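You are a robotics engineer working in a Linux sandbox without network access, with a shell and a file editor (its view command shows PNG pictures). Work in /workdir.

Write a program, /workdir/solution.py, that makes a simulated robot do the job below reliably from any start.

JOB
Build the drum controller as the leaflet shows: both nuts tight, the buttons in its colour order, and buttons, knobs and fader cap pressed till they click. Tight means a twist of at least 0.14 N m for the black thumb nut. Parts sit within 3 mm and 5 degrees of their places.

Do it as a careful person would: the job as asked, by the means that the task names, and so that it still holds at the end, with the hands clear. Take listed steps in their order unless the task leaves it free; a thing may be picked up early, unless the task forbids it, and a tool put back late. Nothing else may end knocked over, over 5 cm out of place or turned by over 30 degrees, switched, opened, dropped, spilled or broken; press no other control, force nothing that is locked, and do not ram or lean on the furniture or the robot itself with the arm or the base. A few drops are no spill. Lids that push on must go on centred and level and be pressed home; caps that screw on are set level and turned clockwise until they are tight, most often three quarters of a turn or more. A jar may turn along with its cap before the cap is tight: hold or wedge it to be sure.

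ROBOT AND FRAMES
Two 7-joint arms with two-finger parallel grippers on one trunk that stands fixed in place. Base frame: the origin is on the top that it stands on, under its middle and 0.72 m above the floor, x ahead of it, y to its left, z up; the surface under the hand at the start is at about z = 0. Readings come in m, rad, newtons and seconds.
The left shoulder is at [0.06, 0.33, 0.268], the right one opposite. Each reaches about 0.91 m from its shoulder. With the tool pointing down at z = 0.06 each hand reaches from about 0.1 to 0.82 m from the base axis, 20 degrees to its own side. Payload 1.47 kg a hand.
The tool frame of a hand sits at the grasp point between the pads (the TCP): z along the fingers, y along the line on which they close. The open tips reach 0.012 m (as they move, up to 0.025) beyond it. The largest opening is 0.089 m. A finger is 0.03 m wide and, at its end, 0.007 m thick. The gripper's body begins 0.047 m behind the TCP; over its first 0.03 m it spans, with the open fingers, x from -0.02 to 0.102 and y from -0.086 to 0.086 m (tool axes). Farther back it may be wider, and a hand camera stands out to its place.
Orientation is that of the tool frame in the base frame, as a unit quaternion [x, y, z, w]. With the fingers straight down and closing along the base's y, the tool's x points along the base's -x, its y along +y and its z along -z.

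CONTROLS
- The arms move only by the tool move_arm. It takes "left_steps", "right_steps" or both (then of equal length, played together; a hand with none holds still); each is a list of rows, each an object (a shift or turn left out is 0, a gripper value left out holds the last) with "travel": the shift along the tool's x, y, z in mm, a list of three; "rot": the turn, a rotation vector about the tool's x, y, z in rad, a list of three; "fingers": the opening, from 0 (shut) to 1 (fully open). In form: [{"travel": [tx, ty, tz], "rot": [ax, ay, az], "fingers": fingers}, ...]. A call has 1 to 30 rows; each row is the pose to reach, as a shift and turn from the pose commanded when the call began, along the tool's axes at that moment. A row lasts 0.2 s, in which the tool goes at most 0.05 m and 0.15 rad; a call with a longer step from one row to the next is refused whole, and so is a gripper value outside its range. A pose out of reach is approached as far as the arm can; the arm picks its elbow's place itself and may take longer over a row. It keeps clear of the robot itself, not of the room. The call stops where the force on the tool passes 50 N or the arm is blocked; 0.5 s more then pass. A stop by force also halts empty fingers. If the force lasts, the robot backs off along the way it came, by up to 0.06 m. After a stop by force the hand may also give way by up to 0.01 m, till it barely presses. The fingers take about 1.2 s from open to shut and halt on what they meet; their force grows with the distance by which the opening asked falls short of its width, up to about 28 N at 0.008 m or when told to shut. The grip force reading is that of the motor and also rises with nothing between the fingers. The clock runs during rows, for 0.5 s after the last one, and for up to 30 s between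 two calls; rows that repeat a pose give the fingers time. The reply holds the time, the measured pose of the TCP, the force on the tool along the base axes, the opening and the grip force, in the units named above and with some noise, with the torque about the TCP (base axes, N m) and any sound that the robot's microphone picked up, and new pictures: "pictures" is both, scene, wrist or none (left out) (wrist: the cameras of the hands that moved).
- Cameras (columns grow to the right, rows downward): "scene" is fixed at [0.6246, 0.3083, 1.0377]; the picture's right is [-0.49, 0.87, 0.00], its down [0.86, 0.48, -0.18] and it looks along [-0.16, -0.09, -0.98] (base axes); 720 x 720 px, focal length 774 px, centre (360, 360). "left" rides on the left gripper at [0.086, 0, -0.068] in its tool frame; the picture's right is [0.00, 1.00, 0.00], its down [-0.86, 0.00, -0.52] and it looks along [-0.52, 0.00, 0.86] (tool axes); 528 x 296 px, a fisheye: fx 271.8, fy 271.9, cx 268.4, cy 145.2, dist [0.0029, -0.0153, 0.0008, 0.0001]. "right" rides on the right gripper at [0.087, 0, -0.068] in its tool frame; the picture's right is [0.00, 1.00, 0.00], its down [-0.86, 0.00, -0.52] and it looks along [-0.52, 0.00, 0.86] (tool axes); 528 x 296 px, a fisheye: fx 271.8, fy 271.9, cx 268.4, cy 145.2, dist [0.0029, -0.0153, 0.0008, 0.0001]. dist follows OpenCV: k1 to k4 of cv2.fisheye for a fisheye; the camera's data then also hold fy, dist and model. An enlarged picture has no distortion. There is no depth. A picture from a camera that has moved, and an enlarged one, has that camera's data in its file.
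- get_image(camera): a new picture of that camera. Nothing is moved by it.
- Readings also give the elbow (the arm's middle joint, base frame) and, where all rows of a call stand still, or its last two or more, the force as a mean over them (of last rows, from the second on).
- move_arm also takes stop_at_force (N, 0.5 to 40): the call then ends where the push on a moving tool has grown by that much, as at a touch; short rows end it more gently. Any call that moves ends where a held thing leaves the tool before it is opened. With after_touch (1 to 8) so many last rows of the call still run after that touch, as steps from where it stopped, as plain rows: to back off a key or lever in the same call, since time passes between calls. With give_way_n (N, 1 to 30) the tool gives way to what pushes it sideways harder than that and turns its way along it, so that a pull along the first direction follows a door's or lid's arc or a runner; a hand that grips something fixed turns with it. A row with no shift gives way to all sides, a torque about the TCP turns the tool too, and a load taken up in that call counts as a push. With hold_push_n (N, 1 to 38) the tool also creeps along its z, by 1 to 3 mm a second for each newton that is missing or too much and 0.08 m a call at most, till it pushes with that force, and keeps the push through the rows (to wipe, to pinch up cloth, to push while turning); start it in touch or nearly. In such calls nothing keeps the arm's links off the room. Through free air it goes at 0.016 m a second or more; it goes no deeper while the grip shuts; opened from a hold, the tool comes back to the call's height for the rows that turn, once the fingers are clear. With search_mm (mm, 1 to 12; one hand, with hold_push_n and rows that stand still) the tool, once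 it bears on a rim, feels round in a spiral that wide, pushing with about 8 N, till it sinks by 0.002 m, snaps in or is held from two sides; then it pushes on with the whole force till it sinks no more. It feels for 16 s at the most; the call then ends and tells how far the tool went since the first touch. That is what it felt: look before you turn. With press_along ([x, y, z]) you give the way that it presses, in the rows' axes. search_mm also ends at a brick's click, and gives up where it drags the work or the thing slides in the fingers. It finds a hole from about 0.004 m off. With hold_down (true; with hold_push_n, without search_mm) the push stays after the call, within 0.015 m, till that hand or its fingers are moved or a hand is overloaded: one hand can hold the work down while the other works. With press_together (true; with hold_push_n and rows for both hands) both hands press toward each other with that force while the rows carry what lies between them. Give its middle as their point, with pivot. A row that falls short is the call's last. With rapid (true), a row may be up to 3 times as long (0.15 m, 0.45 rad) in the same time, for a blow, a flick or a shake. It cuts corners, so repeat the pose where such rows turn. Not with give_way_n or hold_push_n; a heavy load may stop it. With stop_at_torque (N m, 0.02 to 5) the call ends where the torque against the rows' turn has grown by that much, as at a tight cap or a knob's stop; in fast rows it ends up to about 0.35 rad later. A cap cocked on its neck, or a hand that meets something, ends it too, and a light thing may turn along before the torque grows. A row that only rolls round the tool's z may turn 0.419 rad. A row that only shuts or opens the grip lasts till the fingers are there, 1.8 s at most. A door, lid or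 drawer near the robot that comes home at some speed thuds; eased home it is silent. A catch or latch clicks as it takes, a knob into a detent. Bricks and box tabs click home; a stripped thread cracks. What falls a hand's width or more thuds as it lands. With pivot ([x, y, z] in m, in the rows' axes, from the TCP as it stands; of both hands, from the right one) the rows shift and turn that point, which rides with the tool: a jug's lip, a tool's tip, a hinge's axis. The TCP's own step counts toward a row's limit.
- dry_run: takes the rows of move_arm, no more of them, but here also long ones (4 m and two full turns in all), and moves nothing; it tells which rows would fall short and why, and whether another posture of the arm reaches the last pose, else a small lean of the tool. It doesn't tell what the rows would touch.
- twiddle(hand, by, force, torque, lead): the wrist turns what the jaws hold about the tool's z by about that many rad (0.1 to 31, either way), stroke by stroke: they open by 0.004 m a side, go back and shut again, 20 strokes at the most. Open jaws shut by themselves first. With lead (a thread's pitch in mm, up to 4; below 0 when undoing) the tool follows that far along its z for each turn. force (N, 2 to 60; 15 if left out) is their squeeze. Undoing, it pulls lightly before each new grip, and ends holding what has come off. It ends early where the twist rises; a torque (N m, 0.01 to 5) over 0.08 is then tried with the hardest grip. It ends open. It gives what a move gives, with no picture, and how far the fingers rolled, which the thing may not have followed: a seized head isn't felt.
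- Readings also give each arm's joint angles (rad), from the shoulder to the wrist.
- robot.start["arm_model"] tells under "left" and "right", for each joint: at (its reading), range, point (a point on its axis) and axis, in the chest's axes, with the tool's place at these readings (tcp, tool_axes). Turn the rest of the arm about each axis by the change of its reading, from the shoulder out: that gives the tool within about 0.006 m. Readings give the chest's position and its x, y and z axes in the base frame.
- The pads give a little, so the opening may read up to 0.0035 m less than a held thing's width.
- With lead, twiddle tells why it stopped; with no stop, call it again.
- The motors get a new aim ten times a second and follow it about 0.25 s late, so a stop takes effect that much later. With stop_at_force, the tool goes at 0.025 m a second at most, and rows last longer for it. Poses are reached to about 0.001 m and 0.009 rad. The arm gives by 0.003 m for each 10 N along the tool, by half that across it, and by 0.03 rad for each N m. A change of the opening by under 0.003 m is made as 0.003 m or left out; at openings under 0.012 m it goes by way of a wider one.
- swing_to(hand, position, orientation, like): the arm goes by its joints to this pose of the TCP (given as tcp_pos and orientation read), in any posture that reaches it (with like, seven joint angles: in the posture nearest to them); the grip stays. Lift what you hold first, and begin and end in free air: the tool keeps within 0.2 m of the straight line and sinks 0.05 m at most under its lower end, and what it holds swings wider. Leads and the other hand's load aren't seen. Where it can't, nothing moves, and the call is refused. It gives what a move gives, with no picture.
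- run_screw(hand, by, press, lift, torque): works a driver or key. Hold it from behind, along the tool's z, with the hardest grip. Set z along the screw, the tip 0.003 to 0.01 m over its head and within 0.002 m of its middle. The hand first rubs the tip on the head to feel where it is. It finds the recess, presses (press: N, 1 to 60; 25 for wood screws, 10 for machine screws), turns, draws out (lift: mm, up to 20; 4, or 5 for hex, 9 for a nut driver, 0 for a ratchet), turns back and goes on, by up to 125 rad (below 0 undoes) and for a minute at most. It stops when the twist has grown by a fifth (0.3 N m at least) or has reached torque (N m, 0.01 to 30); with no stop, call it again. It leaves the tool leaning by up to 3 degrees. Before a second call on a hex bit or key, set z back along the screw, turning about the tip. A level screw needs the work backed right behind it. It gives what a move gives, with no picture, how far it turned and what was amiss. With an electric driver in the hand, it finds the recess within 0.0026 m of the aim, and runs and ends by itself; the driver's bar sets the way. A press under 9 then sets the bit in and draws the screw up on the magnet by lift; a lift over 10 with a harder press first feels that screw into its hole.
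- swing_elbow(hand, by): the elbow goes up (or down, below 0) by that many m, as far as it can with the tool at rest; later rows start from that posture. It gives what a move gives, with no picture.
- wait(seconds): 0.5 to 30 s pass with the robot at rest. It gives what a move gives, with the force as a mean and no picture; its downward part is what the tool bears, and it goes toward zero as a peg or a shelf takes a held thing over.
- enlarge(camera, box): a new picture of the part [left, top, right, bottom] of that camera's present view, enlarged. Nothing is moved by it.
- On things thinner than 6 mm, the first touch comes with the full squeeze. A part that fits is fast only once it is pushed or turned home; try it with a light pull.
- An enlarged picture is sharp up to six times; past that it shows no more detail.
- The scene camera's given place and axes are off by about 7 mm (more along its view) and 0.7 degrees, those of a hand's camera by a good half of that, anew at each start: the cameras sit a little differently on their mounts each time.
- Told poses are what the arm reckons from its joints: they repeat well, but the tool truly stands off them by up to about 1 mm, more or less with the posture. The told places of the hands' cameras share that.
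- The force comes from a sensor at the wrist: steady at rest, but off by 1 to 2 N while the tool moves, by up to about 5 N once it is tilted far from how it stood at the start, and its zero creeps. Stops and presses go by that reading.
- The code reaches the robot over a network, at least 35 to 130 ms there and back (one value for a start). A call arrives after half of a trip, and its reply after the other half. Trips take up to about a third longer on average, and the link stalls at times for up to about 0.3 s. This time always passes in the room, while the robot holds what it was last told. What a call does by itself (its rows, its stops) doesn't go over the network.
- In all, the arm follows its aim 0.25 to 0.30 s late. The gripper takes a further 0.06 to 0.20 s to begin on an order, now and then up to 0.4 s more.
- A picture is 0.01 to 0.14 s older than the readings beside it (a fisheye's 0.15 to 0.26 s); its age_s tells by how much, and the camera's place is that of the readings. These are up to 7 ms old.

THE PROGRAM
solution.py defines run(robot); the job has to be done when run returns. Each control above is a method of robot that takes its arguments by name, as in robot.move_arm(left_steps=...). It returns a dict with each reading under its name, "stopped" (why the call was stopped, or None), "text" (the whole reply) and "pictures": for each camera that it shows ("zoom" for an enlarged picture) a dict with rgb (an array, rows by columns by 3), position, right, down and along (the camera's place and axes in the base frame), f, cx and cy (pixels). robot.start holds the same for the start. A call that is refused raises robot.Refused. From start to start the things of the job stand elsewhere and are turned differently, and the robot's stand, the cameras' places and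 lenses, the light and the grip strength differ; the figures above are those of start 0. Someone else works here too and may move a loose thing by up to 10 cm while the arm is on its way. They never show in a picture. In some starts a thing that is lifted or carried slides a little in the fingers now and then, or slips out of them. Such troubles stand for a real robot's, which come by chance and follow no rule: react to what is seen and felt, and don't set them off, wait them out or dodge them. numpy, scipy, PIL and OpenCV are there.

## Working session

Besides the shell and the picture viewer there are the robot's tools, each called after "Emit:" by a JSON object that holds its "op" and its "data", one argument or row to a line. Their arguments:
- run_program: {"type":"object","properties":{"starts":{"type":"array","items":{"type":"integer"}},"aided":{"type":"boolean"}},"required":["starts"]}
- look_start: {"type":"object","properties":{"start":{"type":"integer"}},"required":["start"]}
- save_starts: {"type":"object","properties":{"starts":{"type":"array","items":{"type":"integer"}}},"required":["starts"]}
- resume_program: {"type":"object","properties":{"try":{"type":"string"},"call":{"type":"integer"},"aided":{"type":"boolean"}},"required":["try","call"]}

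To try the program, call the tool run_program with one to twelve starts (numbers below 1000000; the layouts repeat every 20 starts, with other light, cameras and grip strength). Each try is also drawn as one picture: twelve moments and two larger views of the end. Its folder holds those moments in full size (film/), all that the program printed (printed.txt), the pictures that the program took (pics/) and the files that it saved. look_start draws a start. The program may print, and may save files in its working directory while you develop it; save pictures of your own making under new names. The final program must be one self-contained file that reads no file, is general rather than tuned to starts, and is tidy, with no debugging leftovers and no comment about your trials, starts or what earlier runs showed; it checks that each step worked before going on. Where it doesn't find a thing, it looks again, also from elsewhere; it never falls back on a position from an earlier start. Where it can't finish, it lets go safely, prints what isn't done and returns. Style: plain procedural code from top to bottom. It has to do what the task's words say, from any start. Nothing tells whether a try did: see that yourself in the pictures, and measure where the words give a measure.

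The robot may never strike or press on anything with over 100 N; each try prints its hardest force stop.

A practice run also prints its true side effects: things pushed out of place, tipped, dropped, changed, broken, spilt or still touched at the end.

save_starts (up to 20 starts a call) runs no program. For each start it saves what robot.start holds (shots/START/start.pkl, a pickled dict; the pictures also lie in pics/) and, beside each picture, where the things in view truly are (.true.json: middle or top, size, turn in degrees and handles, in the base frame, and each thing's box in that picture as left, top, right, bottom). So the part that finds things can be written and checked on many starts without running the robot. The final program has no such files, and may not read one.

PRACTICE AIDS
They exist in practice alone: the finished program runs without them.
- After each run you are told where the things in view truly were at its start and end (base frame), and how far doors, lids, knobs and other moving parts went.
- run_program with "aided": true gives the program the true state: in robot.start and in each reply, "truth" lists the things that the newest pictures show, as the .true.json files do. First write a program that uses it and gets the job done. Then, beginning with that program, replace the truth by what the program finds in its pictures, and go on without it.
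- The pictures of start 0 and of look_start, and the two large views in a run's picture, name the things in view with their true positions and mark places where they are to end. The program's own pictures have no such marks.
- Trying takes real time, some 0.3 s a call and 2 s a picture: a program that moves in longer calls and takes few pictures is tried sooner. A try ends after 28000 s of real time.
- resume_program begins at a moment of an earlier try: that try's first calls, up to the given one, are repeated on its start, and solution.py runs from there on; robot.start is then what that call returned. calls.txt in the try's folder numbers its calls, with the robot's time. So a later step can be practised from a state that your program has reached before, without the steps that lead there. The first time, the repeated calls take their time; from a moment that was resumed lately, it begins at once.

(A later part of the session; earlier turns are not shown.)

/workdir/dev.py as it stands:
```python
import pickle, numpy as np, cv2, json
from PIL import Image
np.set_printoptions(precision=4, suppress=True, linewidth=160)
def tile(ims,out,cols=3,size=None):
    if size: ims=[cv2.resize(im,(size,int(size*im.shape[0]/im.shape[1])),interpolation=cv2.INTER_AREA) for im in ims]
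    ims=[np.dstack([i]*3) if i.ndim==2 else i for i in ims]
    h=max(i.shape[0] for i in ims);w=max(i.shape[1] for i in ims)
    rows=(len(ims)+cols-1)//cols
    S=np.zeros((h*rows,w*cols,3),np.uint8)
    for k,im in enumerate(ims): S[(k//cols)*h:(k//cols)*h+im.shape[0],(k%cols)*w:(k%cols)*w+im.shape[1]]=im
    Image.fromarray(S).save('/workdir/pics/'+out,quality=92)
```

```bash
cd /workdir && cat src/85_steps* src/90_run*
```

```text
# ---------------------------------------------------------------- the face plate

def look_at_held_plate(job):
    """Measures how the plate hangs in the hand. Gives its pose and the view of it."""
    rest(job)
    check_grip(job)
    tool = tool_pose(job)
    plate = tool @ inverse(job.plate_grip)
    view = hand_view(job, placed(tool, (0.02, 0, 0.03)) + 0.3 * (plate - tool)[:3, 3], 0.07)
    plate, share = fit_loose_plate(view, plate)
    if share < 0.5:
        raise Trouble("the face plate was not seen well in the hand")
    job.plate_grip = inverse(plate) @ tool
    return plate, without_solids(view, plate_solids(plate))


def take_plate(job):
    """Lifts the plate by a handle, near its balance line."""
    grips = np.array([shift(x, -0.003, 0.005) @ hand_down(yaw) @ shift(z=-fingertip(HANDLE_WIDTH))
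                      for x in (HANDLE_X, -HANDLE_X) for yaw in (np.pi / 2, -np.pi / 2)])
    joints, costs = rate_tools(job, job.plate @ shift(z=0.04) @ grips, 0.03, None)
    costs += rate_tools(job, job.case @ shift(z=0.04) @ grips, 0.03, None)[1] + [0, 1, 0, 1]
    if not np.isfinite(costs.min()):
        raise Trouble("no handle of the face plate is in reach")
    grip = grips[costs.argmin()]
    set_fingers(job, 0.03)
    travel(job, job.plate @ shift(z=0.04) @ grip, joints[costs.argmin()])
    rest(job)
    view = hand_view(job, placed(job.plate, grip[:3, 3] * [0.7, 0, 0]), 0.08)
    plate, share = fit_loose_plate(view, job.plate)
    if share < 0.5 or length((plate @ grip - job.plate @ grip)[:3, 3]) > 8 * MM:
        raise Trouble("the face plate is no longer where it was")
    job.plate = plate
    if feel_toward(job, plate @ grip, 5 * MM, 6):
        raise Trouble("the fingers met something beside the handle")
    shut_on(job, HANDLE_WIDTH)
    job.plate, job.plate_grip = None, grip
    glide(job, level_pose(*plate[:2, 3], CASE_TOP + 0.042, yaw_of(plate)) @ grip, 8 * MM)
    look_at_held_plate(job)


def carry_plate(job, over):
    """Carries the plate, level, to a height that clears the pins, over a pose."""
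    corners = at_height(rectangle_edge(PLATE_HALF, 0.01)[0], -PLATE_THICK)
    goal = level_pose(*over[:2, 3], CASE_TOP + 0.042, yaw_of(over)) @ job.plate_grip
    travel(job, goal, load=placed(inverse(job.plate_grip), corners))


def put_plate_back(job):
    rails = job.board @ shift(*PLATE_ON_RAILS)
    glide(job, shift(z=0.025) @ job.aim, 5 * MM)
    carry_plate(job, rails)
    feel_toward(job, rails @ job.plate_grip, 3 * MM, 5)
    let_go(job, 0.05)


def stud_holes_off(plate, pose):
    """How far the stud holes are from where they would be with the plate at a pose."""
    return placed(plate, at_height(STUDS, 0)) - placed(pose, at_height(STUDS, 0))


def lower_plate(job):
    """Lines the held plate up over the pins and lowers it. Tells whether it went over them."""
    hover = job.case @ shift(z=0.022)
    for _ in range(8):
        plate, view = look_at_held_plate(job)
        if plate[2, 3] > CASE_TOP + 0.03 and not case_shows(job, view):
            raise Trouble("the case is no longer where it was")
        if length(stud_holes_off(plate, hover) * [1, 1, 0.5]).max() < 0.5 * MM:
            break
        glide(job, hover @ inverse(plate) @ job.aim, 4 * MM, touch=6)
    glide(job, shift(z=-0.021) @ job.aim, 2 * MM, touch=6)
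    plate, _ = look_at_held_plate(job)
    if length(stud_holes_off(plate, job.case @ shift(z=PLATE_THICK))).max() < 5 * MM:
        return True
    glide(job, shift(z=0.015) @ job.aim, 4 * MM)
    return False


def plate_is_seated(job):
    gaps = stud_holes_off(job.plate, job.case @ shift(z=PLATE_THICK))
    return length(gaps * [1, 1, 0.7]).max() < 3 * MM


def lay_plate(job):
    """Lays the face plate on the case, over its studs, shafts and lever."""
    if not plate_is_seated(job):
        take_plate(job)
        carry_plate(job, job.case)
        if not any(lower_plate(job) for _ in range(3)):
            raise Trouble("the face plate did not go over the studs")
        job.plate = job.case @ shift(z=PLATE_THICK)
        let_go(job, 0.05)
        locate_plate(job, job.case)
    if not plate_is_seated(job):
        raise Trouble("the face plate does not lie flat on the case")
    job.laid = True
    move_work(job, level_pose(*job.plate[:2, 3], PLATE_TOP, yaw_of(job.plate)))


# ---------------------------------------------------------------- fitting the small parts

def height_over_plate(job):
    return held_pose(job)[2, 3] - PLATE_TOP


def line_up(job, spot):
    """Brings the held part just over its spot on the plate."""
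    shape = job.held.shape
    turns = np.array(all_round(np.eye(4), 2 if shape is CAP else 36))
    tools = job.plate @ shift(*spot, shape.seat + 2 * MM) @ turns @ inverse(job.in_tool)
    joints, costs = rate_tools(job, tools, opening(job) + SPARE_OPENING, None)
    costs += finger_cost(job, tools, opening(job), None)
    costs += 10 * length((carried(tools, np.array([[0.01, 0, 0]]))[:, 0] - job.plate[:3, 3])[:, :2])
    if not np.isfinite(costs.min()):
        raise Trouble(f"the place of the {shape.name} is out of reach")
    over = shift(*spot, shape.mouth + 3 * MM) @ turns[costs.argmin()]
    carry(job, shift(z=0.02) @ job.plate @ over @ inverse(job.in_tool), joints[costs.argmin()])
    look_in_hand(job, CARRIED, (3, 3, 2, 1.5, 1, 0.7))
    view = hand_view(job, placed(tool_pose(job), (0.01, 0, 0.06)), 0.08)
    if not refit_work(job, view, job.plate):
        raise Trouble("the case is no longer where it was")
    if feel_toward(job, job.plate @ over @ inverse(job.in_tool), 4 * MM, 4):
        raise Trouble(f"the {shape.name} met something over its place")
    rest(job, 0.5)


def push(job, force, rolls=(0,) * 6, **manner):
    """Pushes along the tool with a force while the tool rolls through these angles."""
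    rows = [{"rot": [0, 0, roll]} for roll in rolls]
    command(job, "move_arm", left_steps=rows, hold_push_n=force, **manner)
    job.aim = tool_pose(job)


def work_in(job, force, **manner):
    push(job, force, **manner)
    check_grip(job)
    push(job, 1)


def set_in(job, spot):
    """Lowers the held part into its hole or onto its pin. Where it bears on the rim, it is
    twisted to and fro, and failing that it feels for its way."""
    shape = job.held.shape
    halfway = (shape.mouth + shape.rest) / 2
    line_up(job, spot)
    glide(job, shift(z=shape.seat - height_over_plate(job)) @ job.aim, 1.5 * MM, touch=3)
    check_grip(job)
    if height_over_plate(job) > shape.rest + 2 * MM:
        twist = (0.04 if shape is CAP else 0.22) * np.sin(np.r_[0, angles(14), 0])
        work_in(job, 6, rolls=twist.tolist(), give_way_n=1)
    if height_over_plate(job) > halfway:
        work_in(job, 10, search_mm=4)
    if height_over_plate(job) > halfway:
        raise Trouble(f"the {shape.name} did not go in")


def screw_tight(job):
    """Turns the held nut until it takes well over the twist that counts as tight."""
    job.held = None
    for _ in range(5):
        reply = command(job, "twiddle", hand="left", by=31, torque=NUT_TORQUE, lead=1.0)
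        job.aim = tool_pose(job)
        if reply["stopped"]:
            break
    if "rose to the torque" not in str(reply["stopped"]):
        raise Trouble("the thumb nut did not get tight")


def press_home(job, part):
    """Sets the shut fingers on a part's top, presses until it clicks unless it is a nut, and
    feels whether it then sits at its seat."""
    top = placed(part.pose, UP * part.shape.height) + UP * (PLATE_TOP - job.plate[2, 3])
    seated = shift(*top) @ hand_down(yaw_of(job.aim)) @ shift(z=-fingertip(0))
    set_fingers(job, 0)
    glide(job, shift(z=5 * MM) @ seated, 5 * MM, touch=4)
    push(job, 6, give_way_n=3)
    if part.shape is not NUT and job.aim[2, 3] < seated[2, 3] + 4 * MM:
        for force in (20, 30, 38, 38):
            if "snap" not in job.sounds:
                push(job, force, give_way_n=3)
        if "snap" not in job.sounds:
            glide(job, shift(z=-2 * MM) @ job.aim, 0.4 * MM)
    push(job, 1, give_way_n=1)
    height = job.aim[2, 3] - seated[2, 3]
    glide(job, shift(z=0.035) @ seated, 8 * MM)
    if abs(height) > 2.5 * MM:
        raise Trouble(f"the {part.shape.name} is not down at its seat")
    if part.shape is not NUT and "snap" not in job.sounds:
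        raise Trouble(f"the {part.shape.name} did not click")


def fit_small_part(job, place):
    """Fetches a part, sets it in unless it is already fast at its place, and fastens it."""
    fetch(job, place)
    part = job.held
    if not is_fast(job):
        lift(job)
        job.sounds = ""
        set_in(job, place.spot)
    elif distance_to_spot(job, part, place.spot) > 4 * MM:
        raise Trouble(f"the {part.shape.name} is stuck")
    if part.shape is NUT:
        screw_tight(job)
    let_go(job, 0.025)
    part.pose = job.plate @ shift(*place.spot, part.shape.seat)
    press_home(job, part)
    part.exact = True
    job.fitted.append(part)


# ---------------------------------------------------------------- the job

def places_of(shape, colours, spots):
    return [SimpleNamespace(shape=shape, colour=colour, spot=spot)
            for colour, spot in zip(colours, spots)]


# The small parts in the leaflet's order.
PLACES = [*places_of(NUT, ["black", "black"], STUDS),
          *places_of(BUTTON, ["blue", "green", "green", "white"], BUTTON_HOLES[:4]),
          *places_of(BUTTON, ["red", "red", "yellow", "white"], BUTTON_HOLES[4:]),
          *places_of(KNOB, ["orange", "orange"], SHAFTS),
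          *places_of(CAP, ["black"], [LEVER])]


def new_job(robot):
    """What the program knows of the robot and the things, nearly nothing at first."""
    job = SimpleNamespace(robot=robot, reading=robot.start, arm=read_arm(robot.start, "left"),
                          correction=np.eye(4), sounds="", held=None, plate_grip=None,
                          board=None, leaflet=None, case=None, plate=None, laid=False,
                          parts=[], fitted=[], sought_in_vain=[])
    job.aim = tool_pose(job)
    job.mount = inverse(job.aim) @ camera_pose(robot.start["pictures"]["left"])
    return job


def free_hand(job):
    """Sets down what the hand still holds, opens it and draws it up."""
    rest(job)
    job.aim = tool_pose(job)
    holding, job.grip_width = opening(job) > 4 * MM, opening(job)
    if holding and job.plate_grip is not None:
        put_plate_back(job)
    elif holding and job.held is not None and not is_fast(job):
        glide(job, lifted(job.aim, 0.035), 5 * MM)
        look_at_work(job)
        put_aside(job)
    else:
        let_go(job)


def recover(job):
    """After a mishap: frees the hand and looks anew where the case and the plate are."""
    free_hand(job)
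    if job.laid:
        look_at_work(job)
    elif job.parts:
        locate_plate(job, tool_pose(job) if job.plate is None else job.plate)
        with suppress(Trouble):
            locate_case(job)
        take_stock(job, [view for view, _ in survey(job, STATIONS)])


def check_result(job):
    """Looks whether every part shows at its place."""
    set_fingers(job, FULL_OPENING)
    view = look_at_work(job)
    for place in PLACES:
        if seen_at(job, view, place.colour, place) is None:
            raise Trouble(f"the {place.colour} {place.shape.name} does not show at its place")


def persist(job, step, *details):
    """Does a step, and after a mishap does it anew, a few times at most."""
    for attempt in range(8):
        try:
            if attempt > 0:
                recover(job)
            step(job, *details)
            return True
        except Trouble as trouble:
            print(f"Mishap: {trouble}.")
    return False


def give_up(job):
    """Lets go safely, at worst on what lies straight below, and lifts the hand clear."""
    with suppress(Trouble):
        free_hand(job)
    with suppress(Trouble):
        if job.held is not None or job.plate_grip is not None:
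            feel_toward(job, shift(z=0.03 - job.aim[2, 3]) @ job.aim, 5 * MM, 4)
            let_go(job)
    with suppress(Trouble):
        glide(job, shift(z=max(0.2 - job.aim[2, 3], 0)) @ job.aim)


def run(robot):
    job = new_job(robot)
    steps = [("find the things", look_around), ("lay the face plate on the case", lay_plate)]
    steps += [(f"fit the {place.colour} {place.shape.name}", fit_small_part, place)
              for place in PLACES]
    steps += [("check the finished controller", check_result)]
    while steps and persist(job, *steps[0][1:]):
        steps.pop(0)
    if steps:
        give_up(job)
        print("Not done: " + "; ".join(step[0] for step in steps) + ".")
    else:
        print("The drum controller is built.")
```

```bash
cd /workdir && cat src/10_head* src/50_camera* src/60_assembly*
```

```text
"""Builds the drum controller: face plate, thumb nuts, buttons, knobs and fader cap.

Lengths are in metres and angles in radians. A pose is a 4 x 4 matrix. The frame of the case
and of the face plate has x along the long side and y toward the knobs. The frame of a small
part has its origin in the middle of its foot and z toward its top. The left hand does the work.
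"""
from collections import Counter
from contextlib import suppress
from functools import partial
from types import SimpleNamespace

import cv2
import numpy as np
from scipy import ndimage
from scipy.optimize import least_squares
from scipy.spatial.transform import Rotation

MM = 0.001
DEG = np.pi / 180
UP = np.array([0.0, 0.0, 1.0])

# The work board, the case and the face plate.
BOARD_HALF = (0.35, 0.15)
BOARD_RIM = 0.004
BOARD_TOP = 0.009
CASE_HALF = (0.115, 0.075)
CASE_TOP = 0.045
CIRCUIT_TOP = 0.0253
PLATE_HALF = (0.113, 0.073)
PLATE_THICK = 0.003
PLATE_TOP = CASE_TOP + PLATE_THICK
SLOT_HALF = (0.026, 0.0025)
HANDLE_X = 0.099
HANDLE_WIDTH = 0.008
RAIL_TOP = 0.023
RAILS_X = (-0.281, -0.155)
PLATE_ON_RAILS = (-0.218, 0.025, RAIL_TOP + PLATE_THICK - BOARD_TOP)
LEAFLET_LEAN = 36 * DEG
LEAFLET_WIDTH = 0.42
TABLE_EDGE = -0.188
BUTTON_HOLES = np.array([(x, y) for y in (-2, -44) for x in (-63, -21, 21, 63)]) * MM
STUDS = np.array([(-99, 48), (99, 48)]) * MM
SHAFTS = np.array([(-60, 48), (-18, 48)]) * MM
LEVER = np.array([42, 48]) * MM

# The hand.
FULL_OPENING = 0.089
SPARE_OPENING = 0.01
NUT_TORQUE = 0.2
PAD_SHIFTS = np.array([(x, 0, z) for x in range(-10, 11, 2) for z in range(-4, 9)]) * MM

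# A clear edge in levels per pixel, and how far blur may move an outline in or out.
EDGE_STRENGTH = 4.0
EDGE_BLEED = 0.2 * MM

# Leeways in fitting an outline: how freely a thing may shift along x, y, z and turn about them.
LEVEL = np.array([0.01, 0.01, 0, 0, 0, 0.2])
NEAR_LEVEL = np.array([0.01, 0.01, 0.0005, 0, 0, 0.2])
LOOSE = np.array([0.003, 0.003, 0.002, 0.15, 0.15, 0.15])
LOOSE_PLATE = np.array([0.001, 0.001, 0.001, 0.015, 0.015, 0.015])
JUST_TAKEN = np.array([0.001, 0.0003, 0.0003, 0.003, 0.03, 0.003])
CARRIED = np.array([0.0003, 0.0003, 0.003, 0.003, 0.03, 0.003])

# Places on the board over which the hand's camera looks for parts.
STATIONS = [(-0.28, -0.11), (-0.28, 0.09), (-0.08, 0.09), (-0.08, -0.11),
            (0.12, -0.11), (0.12, 0.09), (0.32, 0.09), (0.32, -0.11)]
MIDDLE_STATIONS = [(0.03, 0), (-0.1, 0), (0.15, 0), (-0.22, 0), (0.03, 0.08), (0.03, -0.08)]
OUTER_STATIONS = [(x * side, 0.15 * side) for side in (1, -1)
                  for x in (0.42, 0.21, 0, -0.21, -0.42)]


class Trouble(Exception):
    """A step did not work; the message tells what was amiss."""


# ---------------------------------------------------------------- pictures

def camera_pose(picture):
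    axes = np.transpose([picture["right"], picture["down"], picture["along"]])
    return pose_of(picture["position"], Rotation.from_matrix(axes).as_matrix())


def view_of(picture, correction):
    """An undistorted picture with its camera's pose, as told and as corrected."""
    told = camera_pose(picture)
    return SimpleNamespace(told=told, pose=told @ correction, focal=picture["f"],
                           centre=np.array([picture["cx"], picture["cy"]]) - 0.5,
                           rgb=np.asarray(picture["rgb"], np.float32))


def project(view, points):
    local = (np.asarray(points) - view.pose[:3, 3]) @ view.pose[:3, :3]
    return view.centre + view.focal * local[..., :2] / np.maximum(local[..., 2:], 1e-3)


def on_plane(view, pixels, z):
    """Where the rays through these pixels meet the level z."""
    rays = at_height((pixels - view.centre) / view.focal, 1) @ view.pose[:3, :3].T
    return view.pose[:3, 3] + rays * ((z - view.pose[2, 3]) / np.minimum(rays[..., 2:], -1e-3))


def pixels_per_metre(view, point):
    return view.focal / placed(inverse(view.pose), point)[2]


def sample(image, pixels, outside=np.nan):
    pixels = np.clip(pixels, -1e4, 1e4).astype(np.float32)
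    return cv2.remap(image, pixels[..., 0], pixels[..., 1], cv2.INTER_LINEAR,
                     borderMode=cv2.BORDER_CONSTANT, borderValue=(outside,) * 4)


def grid_on(pose, half, step):
    """Points of a grid on the plane z = 0 of a pose; rows run along y, columns along x."""
    x, y = (np.arange(-round(h / step), round(h / step) + 1) * step for h in half)
    return placed(pose, at_height(np.stack(np.meshgrid(x, y), -1), 0))


def flattened(view, image, grid):
    """The image as it lies on a grid, not-a-number where it does not reach."""
    middle = grid[grid.shape[0] // 2, grid.shape[1] // 2]
    spacing = length(grid[0, 1] - grid[0, 0]) * pixels_per_metre(view, middle)
    if 1.5 < spacing < 20:
        image = cv2.GaussianBlur(image, (0, 0), 0.4 * spacing)
    return sample(image, project(view, grid))


def enlarged(job, camera, pixel, half, correction):
    rows, columns = np.shape(job.robot.start["pictures"][camera]["rgb"])[:2]
    half = int(np.clip(half, 44, rows // 2))
    u, v = (int(np.clip(p, half, size - half)) for p, size in zip(pixel, (columns, rows)))
    reply = command(job, "enlarge", camera=camera, box=[u - half, v - half, u + half, v + half])
    return view_of(reply["pictures"]["zoom"], correction)


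def hand_view(job, point, radius):
    """An enlarged picture from the hand's camera of that much around a point."""
    lens, tool = job.robot.start["pictures"]["left"], tool_pose(job)
    local = placed(inverse(tool @ job.mount @ job.correction), point)
    off_axis = np.arctan2(length(local[:2]), local[2])
    pixel = np.array([lens["cx"], lens["cy"]]) + lens["f"] * off_axis * unit(local[:2])
    half = lens["f"] * np.arctan(radius / length(local))
    view = enlarged(job, "left", pixel, half, job.correction)
    view.hidden = finger_mask(view, tool, opening(job))
    return view


def finger_mask(view, tool, width):
    """The pixels of a view that the gripper's body, knuckles and fingers cover."""
    tip = fingertip(width)
    finger = [(-0.0008, tip + 0.001), (0.009, tip + 0.001), (0.013, tip - 0.04),
              (-0.0008, tip - 0.04)]
    knuckle = [(-0.001, tip - 0.036), (0.018, tip - 0.036), (0.05, -0.05), (-0.02, -0.05)]
    pieces = [[(x, y, z) for x in (-0.034, 0.034) for y in (-0.052, 0.052)
               for z in (-0.046, -0.085)]]
    pieces += [[(x, side * (width / 2 + y), z) for x in (-0.0168, 0.0168) for y, z in profile]
               for side in (-1, 1) for profile in (finger, knuckle)]
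    mask = np.zeros(view.rgb.shape[:2], np.uint8)
    for corners in pieces:
        fill_hull(mask, project(view, placed(tool, corners)))
    return mask > 0


def fill_hull(mask, pixels):
    hull = cv2.convexHull(np.clip(pixels, -3e4, 3e4).astype(np.float32))
    cv2.fillConvexPoly(mask, np.round(hull * 16).astype(np.int32), 1, shift=4)


def without_solids(view, solids):
    """The view in which these solids count as hiding what lies behind them."""
    mask = view.hidden.astype(np.uint8)
    for solid in solids:
        corners = solid_corners(solid, MM)
        if placed(inverse(view.pose), corners)[:, 2].min() > 0.01:
            fill_hull(mask, project(view, corners))
    return SimpleNamespace(**{**vars(view), "hidden": mask > 0})


def scene_view(job):
    view = view_of(command(job, "get_image", camera="scene")["pictures"]["scene"], np.eye(4))
    view.hidden = np.zeros(view.rgb.shape[:2], bool)
    return view


def looking_poses(job, point, distance, yaws, leans):
    """Tool poses from which the hand's camera sees a point, a little above its axis."""
    ahead = placed(job.mount, unit(np.array([0, -0.1, 1])) * distance)
    return np.array([shift(*point) @ hand_down(yaw, lean) @ shift(*-ahead)
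                     for yaw in yaws for lean in leans])


def go_to_best(job, tools, penalties=0.0):
    """Travels to the handiest of these tool poses and comes to rest there."""
    solids = obstacles(job)
    joints, costs = postures(job, tools, solids)
    costs = costs + penalties + 0.05 * length(joints - joint_angles(job))
    costs[finger_room(solids, tools, opening(job)) < 0.015] = np.inf
    costs[hand_room(solids, tools, opening(job)) < 0.015] = np.inf
    for i in np.argsort(costs)[:4]:
        if np.isfinite(costs[i]):
            try:
                travel(job, tools[i], joints[i])
            except Trouble:
                continue
            rest(job)
            return
    raise Trouble("no pose to look from is in reach")


def look_down_at(job, point, distance, yaws=angles(24)):
    """Brings the hand's camera over a point, as straight above it as the arm allows."""
    leans = np.radians([25, 10, 40, -5, -20, -35])
    tools = looking_poses(job, point, distance, yaws, leans)
    go_to_best(job, tools, np.tile(2 * (leans - 25 * DEG) ** 2, len(yaws)))


# ---------------------------------------------------------------- fitting outlines

def peak_offset(before, peak, after):
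    """Where a parabola through three samples peaks, in steps from the middle one."""
    return np.clip(0.5 * (after - before) / np.maximum(2 * peak - before - after, 1e-9), -1, 1)


def find_edges(image, pixels, normals, reach):
    """Searches along each normal for the strongest edge, a rising one in a plain image and
    any in a coloured one. Gives the offsets in pixels and the edges' strengths."""
    steps = np.arange(-np.ceil(reach) - 2, np.ceil(reach) + 2.1, 0.5)
    profiles = sample(image, pixels[:, None] + steps[:, None] * normals[:, None])
    slopes = ndimage.gaussian_filter1d(profiles, 1.6, axis=1, order=1, truncate=2.5)[:, 3:-3] * 2
    slopes = np.nan_to_num(length(slopes) if slopes.ndim == 3 else slopes)
    steps = steps[3:-3]
    peaks = (slopes[:, 1:-1] >= slopes[:, :-2]) & (slopes[:, 1:-1] > slopes[:, 2:])
    merit = slopes[:, 1:-1] * peaks * np.exp(-0.5 * (steps[1:-1] / reach) ** 2)
    rows, best = np.arange(len(pixels)), merit.argmax(1) + 1
    before, peak, after = (slopes[rows, best + i] for i in (-1, 0, 1))
    return steps[best] + 0.5 * peak_offset(before, peak, after), peak * (merit.max(1) > 0)


def nudged(pose, change):
    """The pose shifted and turned about its own origin by six numbers along the base axes."""
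    return pose_of(pose[:3, 3] + change[:3], turn(*change[3:])[:3, :3] @ pose[:3, :3])


def outline_gaps(view, image, outline, pose, reach):
    """A row for each point of an outline that is in view: the gap to the nearest edge, how clear
    that edge is, and how the point follows each of the six motions of the pose."""
    points, normals = outline(view, pose)
    pixels = project(view, points)
    seen = sample((~view.hidden).astype(np.float32), pixels[:, None], 0)[:, 0] > 0.99
    if seen.sum() < 5:
        return np.zeros((0, 8))
    points, normals, pixels = points[seen], normals[seen], pixels[seen]
    scale = pixels_per_metre(view, pose[:3, 3])
    offsets, strengths = find_edges(image, pixels, normals, max(reach * scale, 1.5))
    local = placed(inverse(pose), points)
    moved = [project(view, placed(nudged(pose, 1e-4 * motion), local)) for motion in np.eye(6)]
    slopes = np.einsum("kni,ni->nk", moved - pixels, normals) / 1e-4 / scale
    return np.column_stack([offsets / scale, np.clip(strengths / EDGE_STRENGTH, 0, 1) ** 2, slopes])


def fit_outline(pose, sights, outline, reaches, leeway):
    """Moves a pose until its outline lies on edges in the pictures, sought within ever smaller
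    reaches in millimetres. A sight is a view and its image. Gives the pose and the share of the
    outline in view that has an edge on it."""
    for reach in np.array(reaches) * MM:
        rows = np.vstack([outline_gaps(*sight, outline, pose, reach) for sight in sights])
        if len(rows) == 0:
            return pose, 0.0
        gaps, weights = rows[:, 0], rows[:, 1]
        slopes = np.column_stack([rows[:, 2:] * leeway, np.full(len(rows), EDGE_BLEED)])
        change = np.zeros(7)
        for spread in np.array([1, 0.5, 0.3, 0.2]) * reach:
            trust = weights / (1 + ((gaps - slopes @ change) / spread) ** 2) ** 2
            weighted = slopes.T * trust / MM ** 2
            change = np.linalg.solve(weighted @ slopes + np.eye(7), weighted @ gaps)
        pose = nudged(pose, change[:6] * leeway)
    return pose, np.mean(weights * (np.abs(gaps - slopes @ change) < 0.5 * reach))


# ---------------------------------------------------------------- finding the large things

def blueness(view):
    return 100 * np.log((view.rgb[..., 2] + 8) / (view.rgb[..., 0] + 8))


def rectangle_edge(half, step):
    """Points on a rectangle's sides and their inward normals."""
    points, normals = [], []
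    for axis in (0, 1):
        along = np.arange(-half[1 - axis] + step, half[1 - axis] - step / 2, step)
        for side in (-1, 1):
            points += [np.roll((side * half[axis], a), axis) for a in along]
            normals += [np.roll((-side, 0), axis)] * len(along)
    return np.array(points), np.array(normals, float)


def flat_outline(edge, view, pose):
    """The points of a flat figure's edge, and their normals as they show in a view."""
    points, normals = edge
    along = normals[:, ::-1] * [1, -1]
    spots, ahead, inside = (project(view, placed(pose, at_height(points + 1e-4 * step, 0)))
                            for step in (0, along, normals))
    across = unit(ahead - spots)[:, ::-1] * [1, -1]
    across *= np.sign(np.sum(across * (inside - spots), 1))[:, None]
    return placed(pose, at_height(points, 0)), across


def densest_window(values, width):
    """The most values that a window of this width takes in, and the middle of those."""
    values = np.sort(values)
    ends = np.searchsorted(values, values + width)
    first = np.argmax(ends - np.arange(len(values)))
    return ends[first] - first, (values[first] + values[ends[first] - 1]) / 2


def find_board(views):
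    """The rough pose of the blue work board, its y axis toward the leaflet, or None. It is the
    pose that covers the most of the largest blue patch."""
    grid = grid_on(shift(0.55, 0.2, BOARD_TOP), (0.6, 0.5), 4 * MM)
    blue = np.any([flattened(view, blueness(view), grid) > 12 for view in views], 0)
    labels, count = ndimage.label(ndimage.binary_opening(ndimage.binary_closing(blue)))
    if count == 0:
        return None
    points = grid[labels == np.argmax(np.bincount(labels[labels > 0]))]
    sides = 2 * np.subtract(BOARD_HALF, BOARD_RIM)
    best, most = None, 0
    for yaw in np.radians(np.arange(90, 270, 0.5)):
        local = placed(turn(z=-yaw), points)[:, :2]
        counts, middle = zip(*map(densest_window, local.T, sides))
        if sum(counts) > most and np.all(np.ptp(local, axis=0) > 0.9 * sides):
            best, most = turn(z=yaw) @ shift(*middle, BOARD_TOP), sum(counts)
    return best if most > 1.7 * len(points) else None


def ring_response(view, grid):
    """How much the circuit board looks like a contact ring around each point of a grid."""
    step = length(grid[0, 1] - grid[0, 0])
    radii = length(grid_on(np.eye(4), (0.01, 0.01), step))
    template = np.clip((0.85 * MM - np.abs(radii - 6.35 * MM)) / step + 0.5, 0, 1)
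    template += np.clip((2 * MM - radii) / step + 0.5, 0, 1)
    yellow = np.nan_to_num(flattened(view, view.rgb[..., 0] - 0.6 * view.rgb[..., 2], grid))
    yellow += (np.indices(yellow.shape).sum(0) % 2).astype(np.float32) * 4
    match = cv2.matchTemplate(yellow, template.astype(np.float32), cv2.TM_CCOEFF_NORMED)
    return np.pad(match, len(template) // 2)


def find_rings(view, around, half):
    """The middles of the contact rings in view within so much of a point."""
    grid = grid_on(shift(*around[:2], CIRCUIT_TOP), (half, half), 0.4 * MM)
    match = ring_response(view, grid)
    rings = []
    for row, column in np.argwhere((match == ndimage.maximum_filter(match, 31)) & (match > 0.6)):
        x = peak_offset(*match[row, column - 1:column + 2])
        y = peak_offset(*match[row - 1:row + 2, column])
        rings.append(grid[row, column] + 0.4 * MM * np.array([x, y, 0]))
    return np.reshape(rings, (-1, 3))


def green_share(view, points):
    """The share of these points at which a picture is green."""
    red, green, blue = sample(view.rgb, project(view, points)[:, None])[:, 0].T + 8
    return np.mean(green > 1.1 * np.maximum(red, blue))


def case_from_rings(numbers, rings):
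    """The pose of the case that best puts the button holes of these numbers over these rings."""
    model, seen = BUTTON_HOLES[numbers] @ [1, 1j], rings[:, :2] @ [1, 1j]
    yaw = np.angle(np.vdot(model - model.mean(), seen - seen.mean()))
    middle = seen.mean() - np.exp(1j * yaw) * model.mean()
    return level_pose(middle.real, middle.imag, CASE_TOP, yaw)


def ring_patterns(rings):
    """Yields the ways in which most of the button holes, from end to end, match some of the
    rings: the numbers of the holes, and their rings."""
    for first in rings:
        for second in rings[np.abs(length(rings - first) - 0.042) < 2.5 * MM]:
            row = level_pose(*first, np.arctan2(*(second - first)[1::-1]))
            for hole in BUTTON_HOLES:
                gaps = length(placed(row, at_height(BUTTON_HOLES - hole, 0))[:, None] - rings)
                numbers = np.flatnonzero(gaps.min(1) < 5 * MM)
                if len(numbers) >= 5 and np.ptp(BUTTON_HOLES[numbers, 0]) > 0.1:
                    yield numbers, rings[gaps.argmin(1)[numbers]]


def find_case(view, around, half=0.16):
    """The pose of the open case, or None, and the numbers and places of its contact rings.
    The green circuit board goes on behind the back row, which tells the way round."""
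    behind = grid_on(shift(0, 0.026, CIRCUIT_TOP - CASE_TOP), (0.07, 0.004), 0.004).reshape(-1, 3)
    best, most = (None, [], []), 0
    for numbers, rings in ring_patterns(find_rings(view, around, half)):
        case = case_from_rings(numbers, rings)
        green = green_share(view, placed(case, behind))
        if green > 0.3 and len(numbers) + green > most:
            best, most = (case, numbers, rings), len(numbers) + green
    return best


def solve_calibration(sightings, case):
    """The camera's true place on its mount and the case's pose, from rings seen in several
    views, and how far the rings are then off in each view."""
    def poses(x):
        return shift(*x[:3]) @ turn(*x[3:6]), nudged(case, np.array([*x[6:9], 0, 0, x[9]]))

    def gaps(x):
        correction, pose = poses(x)
        rings = placed(pose, at_height(BUTTON_HOLES, CIRCUIT_TOP - CASE_TOP))
        for view, _, _ in sightings:
            view.pose = view.told @ correction
        return [(project(view, rings[numbers]) - pixels) / pixels_per_metre(view, pose[:3, 3])
                for view, numbers, pixels in sightings]

    def residuals(x):
        terms = [x[:3] / 0.004, x[3:6] / 0.007, x[8] / (0.5 * MM)]
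        for gap in gaps(x):
            terms += [(gap - gap.mean(0)).ravel() / (0.06 * MM), gap.mean(0) / (0.2 * MM)]
        return np.hstack(terms)

    x = least_squares(residuals, np.zeros(10), x_scale=MM, loss="soft_l1").x
    return (*poses(x), np.array([length(gap).mean() for gap in gaps(x)]))


def calibrate_camera(job):
    """Looks at the case's contact rings from all round to learn how the camera sits."""
    middle = placed(job.case, (0, -0.023, CIRCUIT_TOP - CASE_TOP))
    outward = np.arctan2(*(middle - job.arm.point[0])[1::-1])
    sightings = []
    for yaw, lean, distance in ((-130, 0, 0.2), (-65, 0, 0.2), (0, 0, 0.2), (0, -20, 0.22),
                                (65, 0, 0.2), (130, 0, 0.2), (90, 0, 0.3)):
        tools = looking_poses(job, middle, distance, [outward + yaw * DEG], [lean * DEG])
        try:
            go_to_best(job, tools)
        except Trouble:
            continue
        view = hand_view(job, middle, 0.085)
        case, numbers, rings = find_case(view, middle, 0.1)
        if case is not None and length(case[:3, 3] - job.case[:3, 3]) < 0.025:
            sightings.append((view, numbers, project(view, rings)))
    if len(sightings) < 5:
        raise Trouble("the contact rings were seen too seldom")
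    correction, case, gaps = solve_calibration(sightings, job.case)
    if gaps.max() > 1.2 * MM:
        raise Trouble("the views of the contact rings disagree")
    job.correction, job.case = correction, level_pose(*case[:2, 3], CASE_TOP, yaw_of(case))


def plate_edge():
    """Points on the edges of the plate's face and normals that point onto the face."""
    slot, into_slot = rectangle_edge(SLOT_HALF, 1.25 * MM)
    pieces = [rectangle_edge(PLATE_HALF, 5 * MM), (LEVER + slot, -into_slot)]
    holes = ((BUTTON_HOLES, 0.0121, 28), (STUDS, 0.0034, 12), (SHAFTS, 0.004, 12))
    for middles, radius, count in holes:
        pieces += [(middle + radius * circle(count), circle(count)) for middle in middles]
    return [np.vstack(column) for column in zip(*pieces)]


def search_plate(view, around, yaws):
    """The level pose near a point at which the plate's edges best match the picture."""
    step = 1.5 * MM
    grid = grid_on(shift(*around), (0.25, 0.25), step)
    red = flattened(view, np.where(view.hidden, np.nan, np.log(view.rgb[..., 0] + 10)), grid)
    slopes = np.nan_to_num(np.dstack([ndimage.gaussian_filter(red, 1.0, order=order, truncate=2)
                                      for order in ((0, 1), (1, 0))]))
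    slopes = (slopes / (length(slopes)[..., None] + 0.03)).astype(np.float32)
    size, most, best = round(0.14 / step), -np.inf, None
    for yaw in yaws:
        points, normals = (vectors @ turn(z=yaw)[:2, :2].T for vectors in plate_edge())
        kernel = np.zeros((2 * size + 1, 2 * size + 1, 2), np.float32)
        np.add.at(kernel, tuple(np.round(points / step).astype(int).T[::-1] + size), normals)
        _, merit, _, (column, row) = cv2.minMaxLoc(cv2.matchTemplate(slopes, kernel, cv2.TM_CCORR))
        if merit > most:
            most, best = merit, level_pose(*grid[row + size, column + size], yaw)
    return best


def fit_plate(view, plate, leeway, reaches):
    sights = [(without_solids(view, handle_solids(plate)), view.rgb[..., 0])]
    return fit_outline(plate, sights, partial(flat_outline, plate_edge()), reaches, leeway)


def fit_loose_plate(view, plate):
    """Fits the plate in all six motions, from a rough pose."""
    plate, _ = fit_plate(view, plate, LOOSE_PLATE, (15, 12, 10, 8, 8, 6, 6, 5, 4, 3))
    return fit_plate(view, plate, 3 * LOOSE_PLATE, (2, 2, 1, 0.7, 0.7))


def case_shows(job, view):
    """Whether the wooden rim of the case shows where it is expected."""
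    rim = at_height(rectangle_edge(np.subtract(CASE_HALF, 4 * MM), 2 * MM)[0], 0)
    redness = np.where(view.hidden, np.nan, view.rgb[..., 0] - view.rgb[..., 1:].max(2))
    redness = sample(redness, project(view, placed(job.case, rim))[:, None])
    return np.sum(redness > -3) >= 3 * np.sum(redness <= -3)


def fit_board(job, views):
    """Corrects the pose of the board from the hand camera's views of its edges."""
    sights = [(view, blueness(view)) for view in views]
    outline = partial(flat_outline, rectangle_edge(np.subtract(BOARD_HALF, BOARD_RIM), 5 * MM))
    fits = [fit_outline(guess, sights, outline, (20, 10, 5, 3), 3 * LEVEL)
            for guess in (find_board(views), job.board) if guess is not None]
    board, share = max(fits, key=lambda fit: fit[1])
    if share < 0.7:
        raise Trouble("the edges of the work board were not seen well")
    job.board = board


def find_leaflet(job, views):
    """The leaflet as a solid, from the white paper behind the board, or None."""
    ground = job.board @ shift(z=-BOARD_TOP)
    grid = grid_on(ground @ shift(y=0.26), (0.4, 0.1), 2 * MM)
    paper = np.any([sample(likeness(job, view)["white"], project(view, grid), 0) > 0
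                    for view in views], 0)
    labels, _ = ndimage.label(ndimage.binary_opening(ndimage.binary_closing(paper), iterations=2))
    areas = np.bincount(labels.ravel())[labels]
    points = placed(inverse(ground), grid[(labels > 0) & (areas > 400)])
    if len(points) == 0:
        return None
    feet = []
    for yaw in np.radians(np.arange(-30, 31)):
        local = placed(turn(z=-yaw), points)
        feet.append((yaw, local[local[:, 1] < local[:, 1].min() + 6 * MM]))
    yaw, foot = max(feet, key=lambda entry: len(entry[1]))
    return leaflet_solid(ground @ turn(z=yaw) @ shift(y=foot[:, 1].min() - 5 * MM),
                         left=foot[:, 0].max() - LEAFLET_WIDTH - 0.03,
                         right=foot[:, 0].min() + LEAFLET_WIDTH + 0.03)
```

```bash
cd /workdir && cat devlib.py exp/hooks.py sub.py; ls runs | tail -30
```

```text
import glob,time
from dev import *
for f in sorted(glob.glob('/workdir/src/*.py')): exec(compile(open(f).read(),f,'exec'))
def unpack(d):
    v=SimpleNamespace(**d); v.rgb=d['rgb'].astype(np.float32); v.hidden=np.unpackbits(d['hidden'])[:v.rgb.shape[0]*v.rgb.shape[1]].reshape(v.rgb.shape[:2])>0
    return v
def load(path):
    D=pickle.load(open(path,'rb')); D['views']=[unpack(d) for d in D['views']]; return SimpleNamespace(**D)
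def ruled(v,pose,half,res,tick=0.005,gain=1.0):
    """picture on plane z=0 of pose with mm grid"""
    g=grid_on(pose,half,res)[::-1]
    im=np.clip(np.nan_to_num(sample(v.rgb,project(v,g)))*gain,0,255).astype(np.uint8).copy()
    h,w=im.shape[:2]; ov=im.copy()
    for k in range(-int(half[0]/tick),int(half[0]/tick)+1):
        u=int(round(w//2+k*tick/res)); cv2.line(ov,(u,0),(u,h),(0,255,255) if k else (255,0,255),1); cv2.putText(im,'%g'%(k*tick*1e3),(u+2,10),0,0.35,(255,255,0))
    for k in range(-int(half[1]/tick),int(half[1]/tick)+1):
        u=int(round(h//2-k*tick/res)); cv2.line(ov,(0,u),(w,u),(0,255,255) if k else (255,0,255),1); cv2.putText(im,'%g'%(k*tick*1e3),(2,u-2),0,0.35,(255,255,0))
    return cv2.addWeighted(im,0.7,ov,0.3,0)
def facing(v,p):
    """vertical plane through p facing the camera"""
    d=unit((v.pose[:3,3]-p)*[1,1,0]); return pose_of(p,np.stack([np.cross(UP,d),UP,d],1))
COL={'red':(255,0,0),'yellow':(230,200,0),'white':(255,255,255),'blue':(0,80,255),'green':(0,200,0),'orange':(255,130,0),'black':(255,0,255),'board':(20,50,60),'wood':(80,60,30),'floor':(90,90,90)}
def paint(M):
    im=np.zeros(M['red'].shape+(3,),np.uint8)
    for k in M: im[M[k]]=COL[k]
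    return im
def true_board(T):
    pl=[t for t in T if t['name']=='face plate'][0]
    return level_pose(*pl['centre'][:2],0.009,pl['yaw']*DEG)@shift(0.218,-0.023)
def fake_job(D=None,s=0):
    start=pickle.load(open(f'/workdir/shots/{s%20}/start.pkl','rb'))
    job=new_job(SimpleNamespace(start=start))
    if D is not None:
        job.board=D.rough; job.case=D.case; job.correction=D.correction
        job.board_rgb=board_colour([v for v in D.views if v.tag=='survey'],job.board)
    return job
def datasets():
    for f in sorted(glob.glob('/workdir/runs/012_*/data.pkl')):
        s=int(f.split('start')[1].split('/')[0]); D=load(f); yield s,D,fake_job(D,s)
def truth_job(s):
    T=json.load(open(glob.glob(f'/workdir/shots/{s}/pics/*scene*.true.json')[0]))['things']
    job=fake_job(None,s); pl=[t for t in T if t['name']=='face plate'][0]
    job.board=level_pose(*pl['centre'][:2],0.009,pl['yaw']*DEG)@shift(0.217,-0.025)
    c=T[0]; job.case=level_pose(*c['centre'][:2],CASE_TOP,c['yaw']*DEG); job.plate=job.case@shift(z=0.003)
    L=[t for t in T if t['name']=='leaflet'][0]; job.leaflet=leaflet_solid(level_pose(*L['centre'][:2],0,L['yaw']*DEG)@shift(y=-0.1),-0.24,0.24)
    known={}
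    for x in pickle.load(open('/workdir/exp/inst.pkl','rb')):
        if x[0]%20==s: known[tuple(x[1]['centre'])]=x[3]
    for t in T:
        if t.get('size',[1])[0]>0.05: continue
        col=t['name'].split()[0].replace('fader','black'); sh=[x for x in SHAPES[col] if x.name in t['name']][0]
        if t['tilt']<3: pose=level_pose(*t['centre'][:2],round(t['foot_top_z'][0]/0.009)*0.009,t['yaw']*DEG)
        else:
            if tuple(t['centre']) in known: R=pose_of(axes=known[tuple(t['centre'])][:3,:3])
            else:
                b=placed(inverse(job.board),t['centre']); out=job.board[:3,0] if b[0]>0.35 else -job.board[:3,1]
                R=max([turn(z=t['yaw']*DEG)@turn(x=k*t['tilt']*DEG) for k in(-1,1)],key=lambda R:R[:3,2]@out)
            pose=shift(*t['centre'])@R@shift(*-sh.middle); pose=shift(z=-placed(pose,sh.corners)[:,2].min())@pose
        job.parts.append(SimpleNamespace(colour=col,shape=sh,pose=pose,score=1,moved=False,exact=True))
    return job,T
def revive(S,s=0):
    job=fake_job(None,s); by={x.name:x for x in(BUTTON,NUT,KNOB,CAP)}
    mk=lambda d:None if d is None else SimpleNamespace(**dict(d,shape=by[d['shape']]))
    job.sought_in_vain=[]; job.laid=S['plate'] is not None and S['plate'][2,3]>0.04; vars(job).update(S); job.parts=[mk(d) for d in S['parts']]; job.fitted=[mk(d) for d in S['fitted']]; job.held=mk(S['held']); return job
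def views(run,tags=None,calls=None):
    """views of a hooked run; v.job is the state when taken"""
    f=glob.glob(f'/workdir/runs/{run}/data.pkl')
    for f in sorted(f):
        s=int(f.split('start')[1].split('/')[0].split('_')[0])
        for d in pickle.load(open(f,'rb'))['views']:
            if (tags and d['tag'] not in tags) or (calls and d['call'] not in calls): continue
            v=SimpleNamespace(**d); v.rgb=cv2.imdecode(d['jpg'],1).astype(np.float32); v.hidden=cv2.imdecode(d['hid'],0)>0; v.run=f.split('/')[-2]
            v.job=revive(pickle.loads(d['state']),s); v.job.reading=dict(v.job.reading,left_tcp_pos=v.tool[:3,3],left_orientation=Rotation.from_matrix(v.tool[:3,:3]).as_quat(),left_width=v.width)
            yield v
def drawn(v,pts,centre,half,size=500,gain=1.0):
    """crop of view around 3D centre (half in m) with 3D points marked"""
    h=half*pixels_per_metre(v,centre); c=project(v,centre); k=size/2/h
    im=cv2.warpAffine(np.clip(v.rgb*gain,0,255).astype(np.uint8),np.array([[k,0,size/2-k*c[0]],[0,k,size/2-k*c[1]]]),(size,size),flags=cv2.INTER_CUBIC)
    for P,col in zip(pts,[(0,255,0),(255,0,255),(255,255,0)]):
        for u in project(v,P): cv2.circle(im,tuple(int(x) for x in np.clip((u-c)*k+size/2,-1e4,1e4).round()),1,col,-1)
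    return im
def part_pts(v,shape,pose): return np.vstack([silhouette(shape,v,pose)[0],placed(pose,at_height(shape.top[0],shape.height))])
def pic_views(run,lo=0,hi=10**9,correction=np.eye(4)):
    """views from the pictures of any run (open fingers assumed)"""
    D=f'/workdir/runs/{run}/pics/'; s=int(run.split('start')[1].split('_')[0]); job=fake_job(None,s); out=[]
    for f in sorted(glob.glob(D+'*_zoom.png'),key=lambda f:int(f.split('/')[-1].split('_')[0])):
        n=int(f.split('/')[-1].split('_')[0])
        if not lo<=n<=hi: continue
        J=json.load(open(f[:-3]+'json')); J['rgb']=np.array(Image.open(f).convert('RGB')); v=view_of(J,correction); v.call=n
        v.tool=v.told@inverse(job.mount); v.hidden=finger_mask(v,v.tool,0.0888); out.append(v)
    return out


# ---- dev hooks
import re, pickle, time, sys, traceback
np.set_printoptions(precision=2,suppress=True,linewidth=200)
LOG=open('log.txt','w'); DATA=[]; DEV=SimpleNamespace(truth=[],calls=0,job=None,t0=time.time(),depth=0)
def log(*a):
    print('%4d %6.1f'%(DEV.calls,DEV.job.reading['time_s'] if DEV.job else 0),' '*DEV.depth,*a,file=LOG); LOG.flush()
def pack(v,tag,**k):
    return dict(told=v.told,pose=v.pose,focal=v.focal,centre=v.centre,jpg=cv2.imencode('.jpg',v.rgb.astype(np.uint8),[1,97,cv2.IMWRITE_JPEG_SAMPLING_FACTOR,cv2.IMWRITE_JPEG_SAMPLING_FACTOR_444])[1],hid=cv2.imencode('.png',v.hidden.astype(np.uint8))[1],tag=tag,**k)
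def plain(p): return None if p is None else dict(vars(p),shape=p.shape.name)
def state(job):
    S={k:v for k,v in vars(job).items() if k not in('robot','reading','parts','fitted','held','views')}
    S.update(parts=[plain(p) for p in job.parts],fitted=[plain(p) for p in job.fitted],held=plain(job.held)); return S
class Spy:
    def __init__(s,r): s.r=r; s.start=r.start; s.Refused=r.Refused
    def __getattr__(s,n):
        def f(**k):
            DEV.calls+=1
            try: R=getattr(s.r,n)(**k)
            except s.r.Refused as e: log('REFUSED',n,e); raise
            if R.get('truth') and R.get('pictures'): DEV.truth=R['truth']
            if R.get('stopped') or R.get('heard') or 'hold_push_n' in k or n=='twiddle':
                log('*',n,{a:b for a,b in k.items() if a in('hold_push_n','search_mm','stop_at_force')},'tcp',np.array(R['left_tcp_pos'])*1e3,'F',R.get('left_wrist_force'),'w',R.get('left_width'),R.get('fingers rolled',''),R.get('heard',''),re.sub('the force on the tool changed by as much as was asked.*','touch',str(R.get('stopped') or ''))[:200])
                if n=='twiddle': log('  text:',{a:b for a,b in R.items() if a not in s.start})
            return R
        return f
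def near_truth(p):
    L=[t for t in DEV.truth if t.get('size',[1])[0]<0.05 and length(np.array(t['centre'])-p)<0.04]
    if not L: return ''
    t=min(L,key=lambda t:length(np.array(t['centre'])-p)); return '[%s e%s t%d]'%(t['name'],(p-t['centre'])*1e3,t['tilt'])
def desc(p): return '%s %s %s t%d s%.2f %s'%(p.colour,p.shape.name,(middle_of(p)*1e3).round(),tilt_of(p.pose)/DEG,p.score,near_truth(middle_of(p)))
def six(e): return '%s %s'%(e[:3,3]*1e3,rotation_vector(e[:3,:3])/DEG)
def wrap(name,before=None,after=None):
    if name not in globals(): return
    f=globals()[name]
    def g(*a,**k):
        m=before(*a,**k) if before else None
        if isinstance(m,str): log(name,m)
        DEV.depth+=1
        try: r=f(*a,**k)
        except Trouble as e:
            if not hasattr(e,'told'): e.told=1; log('!! TROUBLE in',name,':',e)
            raise
        finally: DEV.depth-=1
        if after:
            t=after(r,m,*a,**k)
            if t is not None: log(name,'->',t)
        return r
    globals()[name]=g
_hand_view=hand_view
def hand_view(job,point,radius):
    v=_hand_view(job,point,radius)
    DATA.append(pack(v,sys._getframe(1).f_code.co_name,call=DEV.calls,tool=tool_pose(job),width=opening(job),truth=DEV.truth,point=np.array(point),state=pickle.dumps(state(job)))); return v
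_new_job=new_job
def new_job(robot):
    DEV.job=_new_job(robot); return DEV.job
wrap('fit_plate',None,lambda r,m,v,p,l,*a,**k:'%.2f %s'%(r[1],six(inverse(p)@r[0])) if l is NEAR_LEVEL else None)
def true_plate(p): return ' '.join('[e%s t%d]'%((placed(p,(0,0,0.0122))-t['centre'])*1e3,t['tilt']) for t in DEV.truth if t['name']=='face plate')
wrap('fit_loose_plate',None,lambda r,m,v,p,*a,**k:'%.2f %s %s w%.1f f%.0f'%(r[1],six(inverse(p)@r[0]),true_plate(r[0]),opening(DEV.job)*1e3,DEV.job.reading['left_finger_force']))
wrap('is_fast',None,lambda r,m,j:r or None)
wrap('seen_at',None,lambda r,m,j,*a:r and len(j.fitted)<13 and desc(r) or None)
wrap('inspect',lambda j,p:[p.score],lambda r,m,j,p:'(%.2f) '%m[0]+desc(p))
wrap('take_stock',lambda *a:'',lambda r,m,j,*a:'%d parts'%len(j.parts))
wrap('take_hold',lambda j,p,g:desc(p)+' lean %.0f w%.0f cost %.1f drop %.1f right %.0f'%(180-tilt_of(g.tool)/DEG,g.width*1e3,g.cost,getattr(g,'drop',0)*1e3,length(rotation_vector(getattr(g,'righting',np.eye(4))[:3,:3]))/DEG),lambda r,m,j,*a:'w %.1f'%(opening(j)*1e3))
wrap('look_in_hand',lambda j,*a:[j.in_tool@shift(*j.held.shape.middle)],lambda r,m,j,*a:'w%.1f f%.0f %s %s %s'%(opening(j)*1e3,j.reading['left_finger_force'],((j.in_tool@shift(*j.held.shape.middle))-m[0])[:3,3]*1e3,rotation_vector(j.in_tool[:3,:3]@m[0][:3,:3].T)/DEG,near_truth(placed(held_pose(j),j.held.shape.middle))))
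wrap('settle_on',None,lambda r,m,j,g:'%s left %s'%(g[:3,3]*1e3,(tool_pose(j)-g)[:3,3]*1e3))
wrap('set_in',lambda *a:'',lambda r,m,j,s,*a:'foot off %s'%((placed(inverse(j.plate),held_pose(j)[:3,3])-[*s,0])*1e3))
wrap('fit_small_part',lambda j,p,*a:'======== %s %s %s real %.0f'%(p.colour,p.shape.name,p.spot*1e3,time.time()-DEV.t0))
for n in 'search_parts put_plate_back lower_plate check_result give_up spot_on_plate recover put_aside look_around lay_plate take_plate set_down stand_in_reach screw_tight press_home calibrate_camera look_at_work locate_plate'.split(): wrap(n,lambda *a,**k:'')
_match=match_outline
def match_outline(*a):
    r=_match(*a); who=sys._getframe(1).f_code.co_name
    if who not in('identify','seen_at','resting_poses','<listcomp>','<lambda>','<genexpr>'): log('score in',who,'%.2f'%r.max())
    return r
_run=run
def run(robot):
    try: _run(Spy(robot))
    except Exception: log(traceback.format_exc()); print(traceback.format_exc()[-600:])
    finally:
        log('END real %.0f'%(time.time()-DEV.t0)); pickle.dump(dict(views=DATA,truth=robot.start.get('truth')),open('data.pkl','wb'))
def sub(f,a,b):
    f=f if f.startswith(('/','exp')) else __import__('glob').glob('/workdir/src/'+f+'*')[0]
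    s=open(f).read(); assert s.count(a)==1,(f,a,s.count(a)); open(f,'w').write(s.replace(a,b))
def redef(f,name,new):
    """replace a top-level function by name"""
    import re
    f=f if f.startswith(('/','exp')) else __import__('glob').glob('/workdir/src/'+f+'*')[0]
    s=open(f).read(); m=re.search(r'^def '+name+r'\(.*?(?=^\S|\Z)',s.replace('\n)','\n '),re.S|re.M); assert m,name
    open(f,'w').write(s[:m.start()]+(new.strip('\n')+'\n\n\n' if new else '')+s[m.end():])
020_start52
021_start52
022_start52
023_start52
024_start60
024_start61
024_start62
024_start63
024_start64
024_start65
024_start66
024_start67
024_start68
024_start69
024_start70
024_start71
025_start65
026_start65
027_start72
027_start73
027_start74
027_start75
027_start76
027_start77
027_start78
027_start79
027_start80
027_start81
027_start82
027_start83
```

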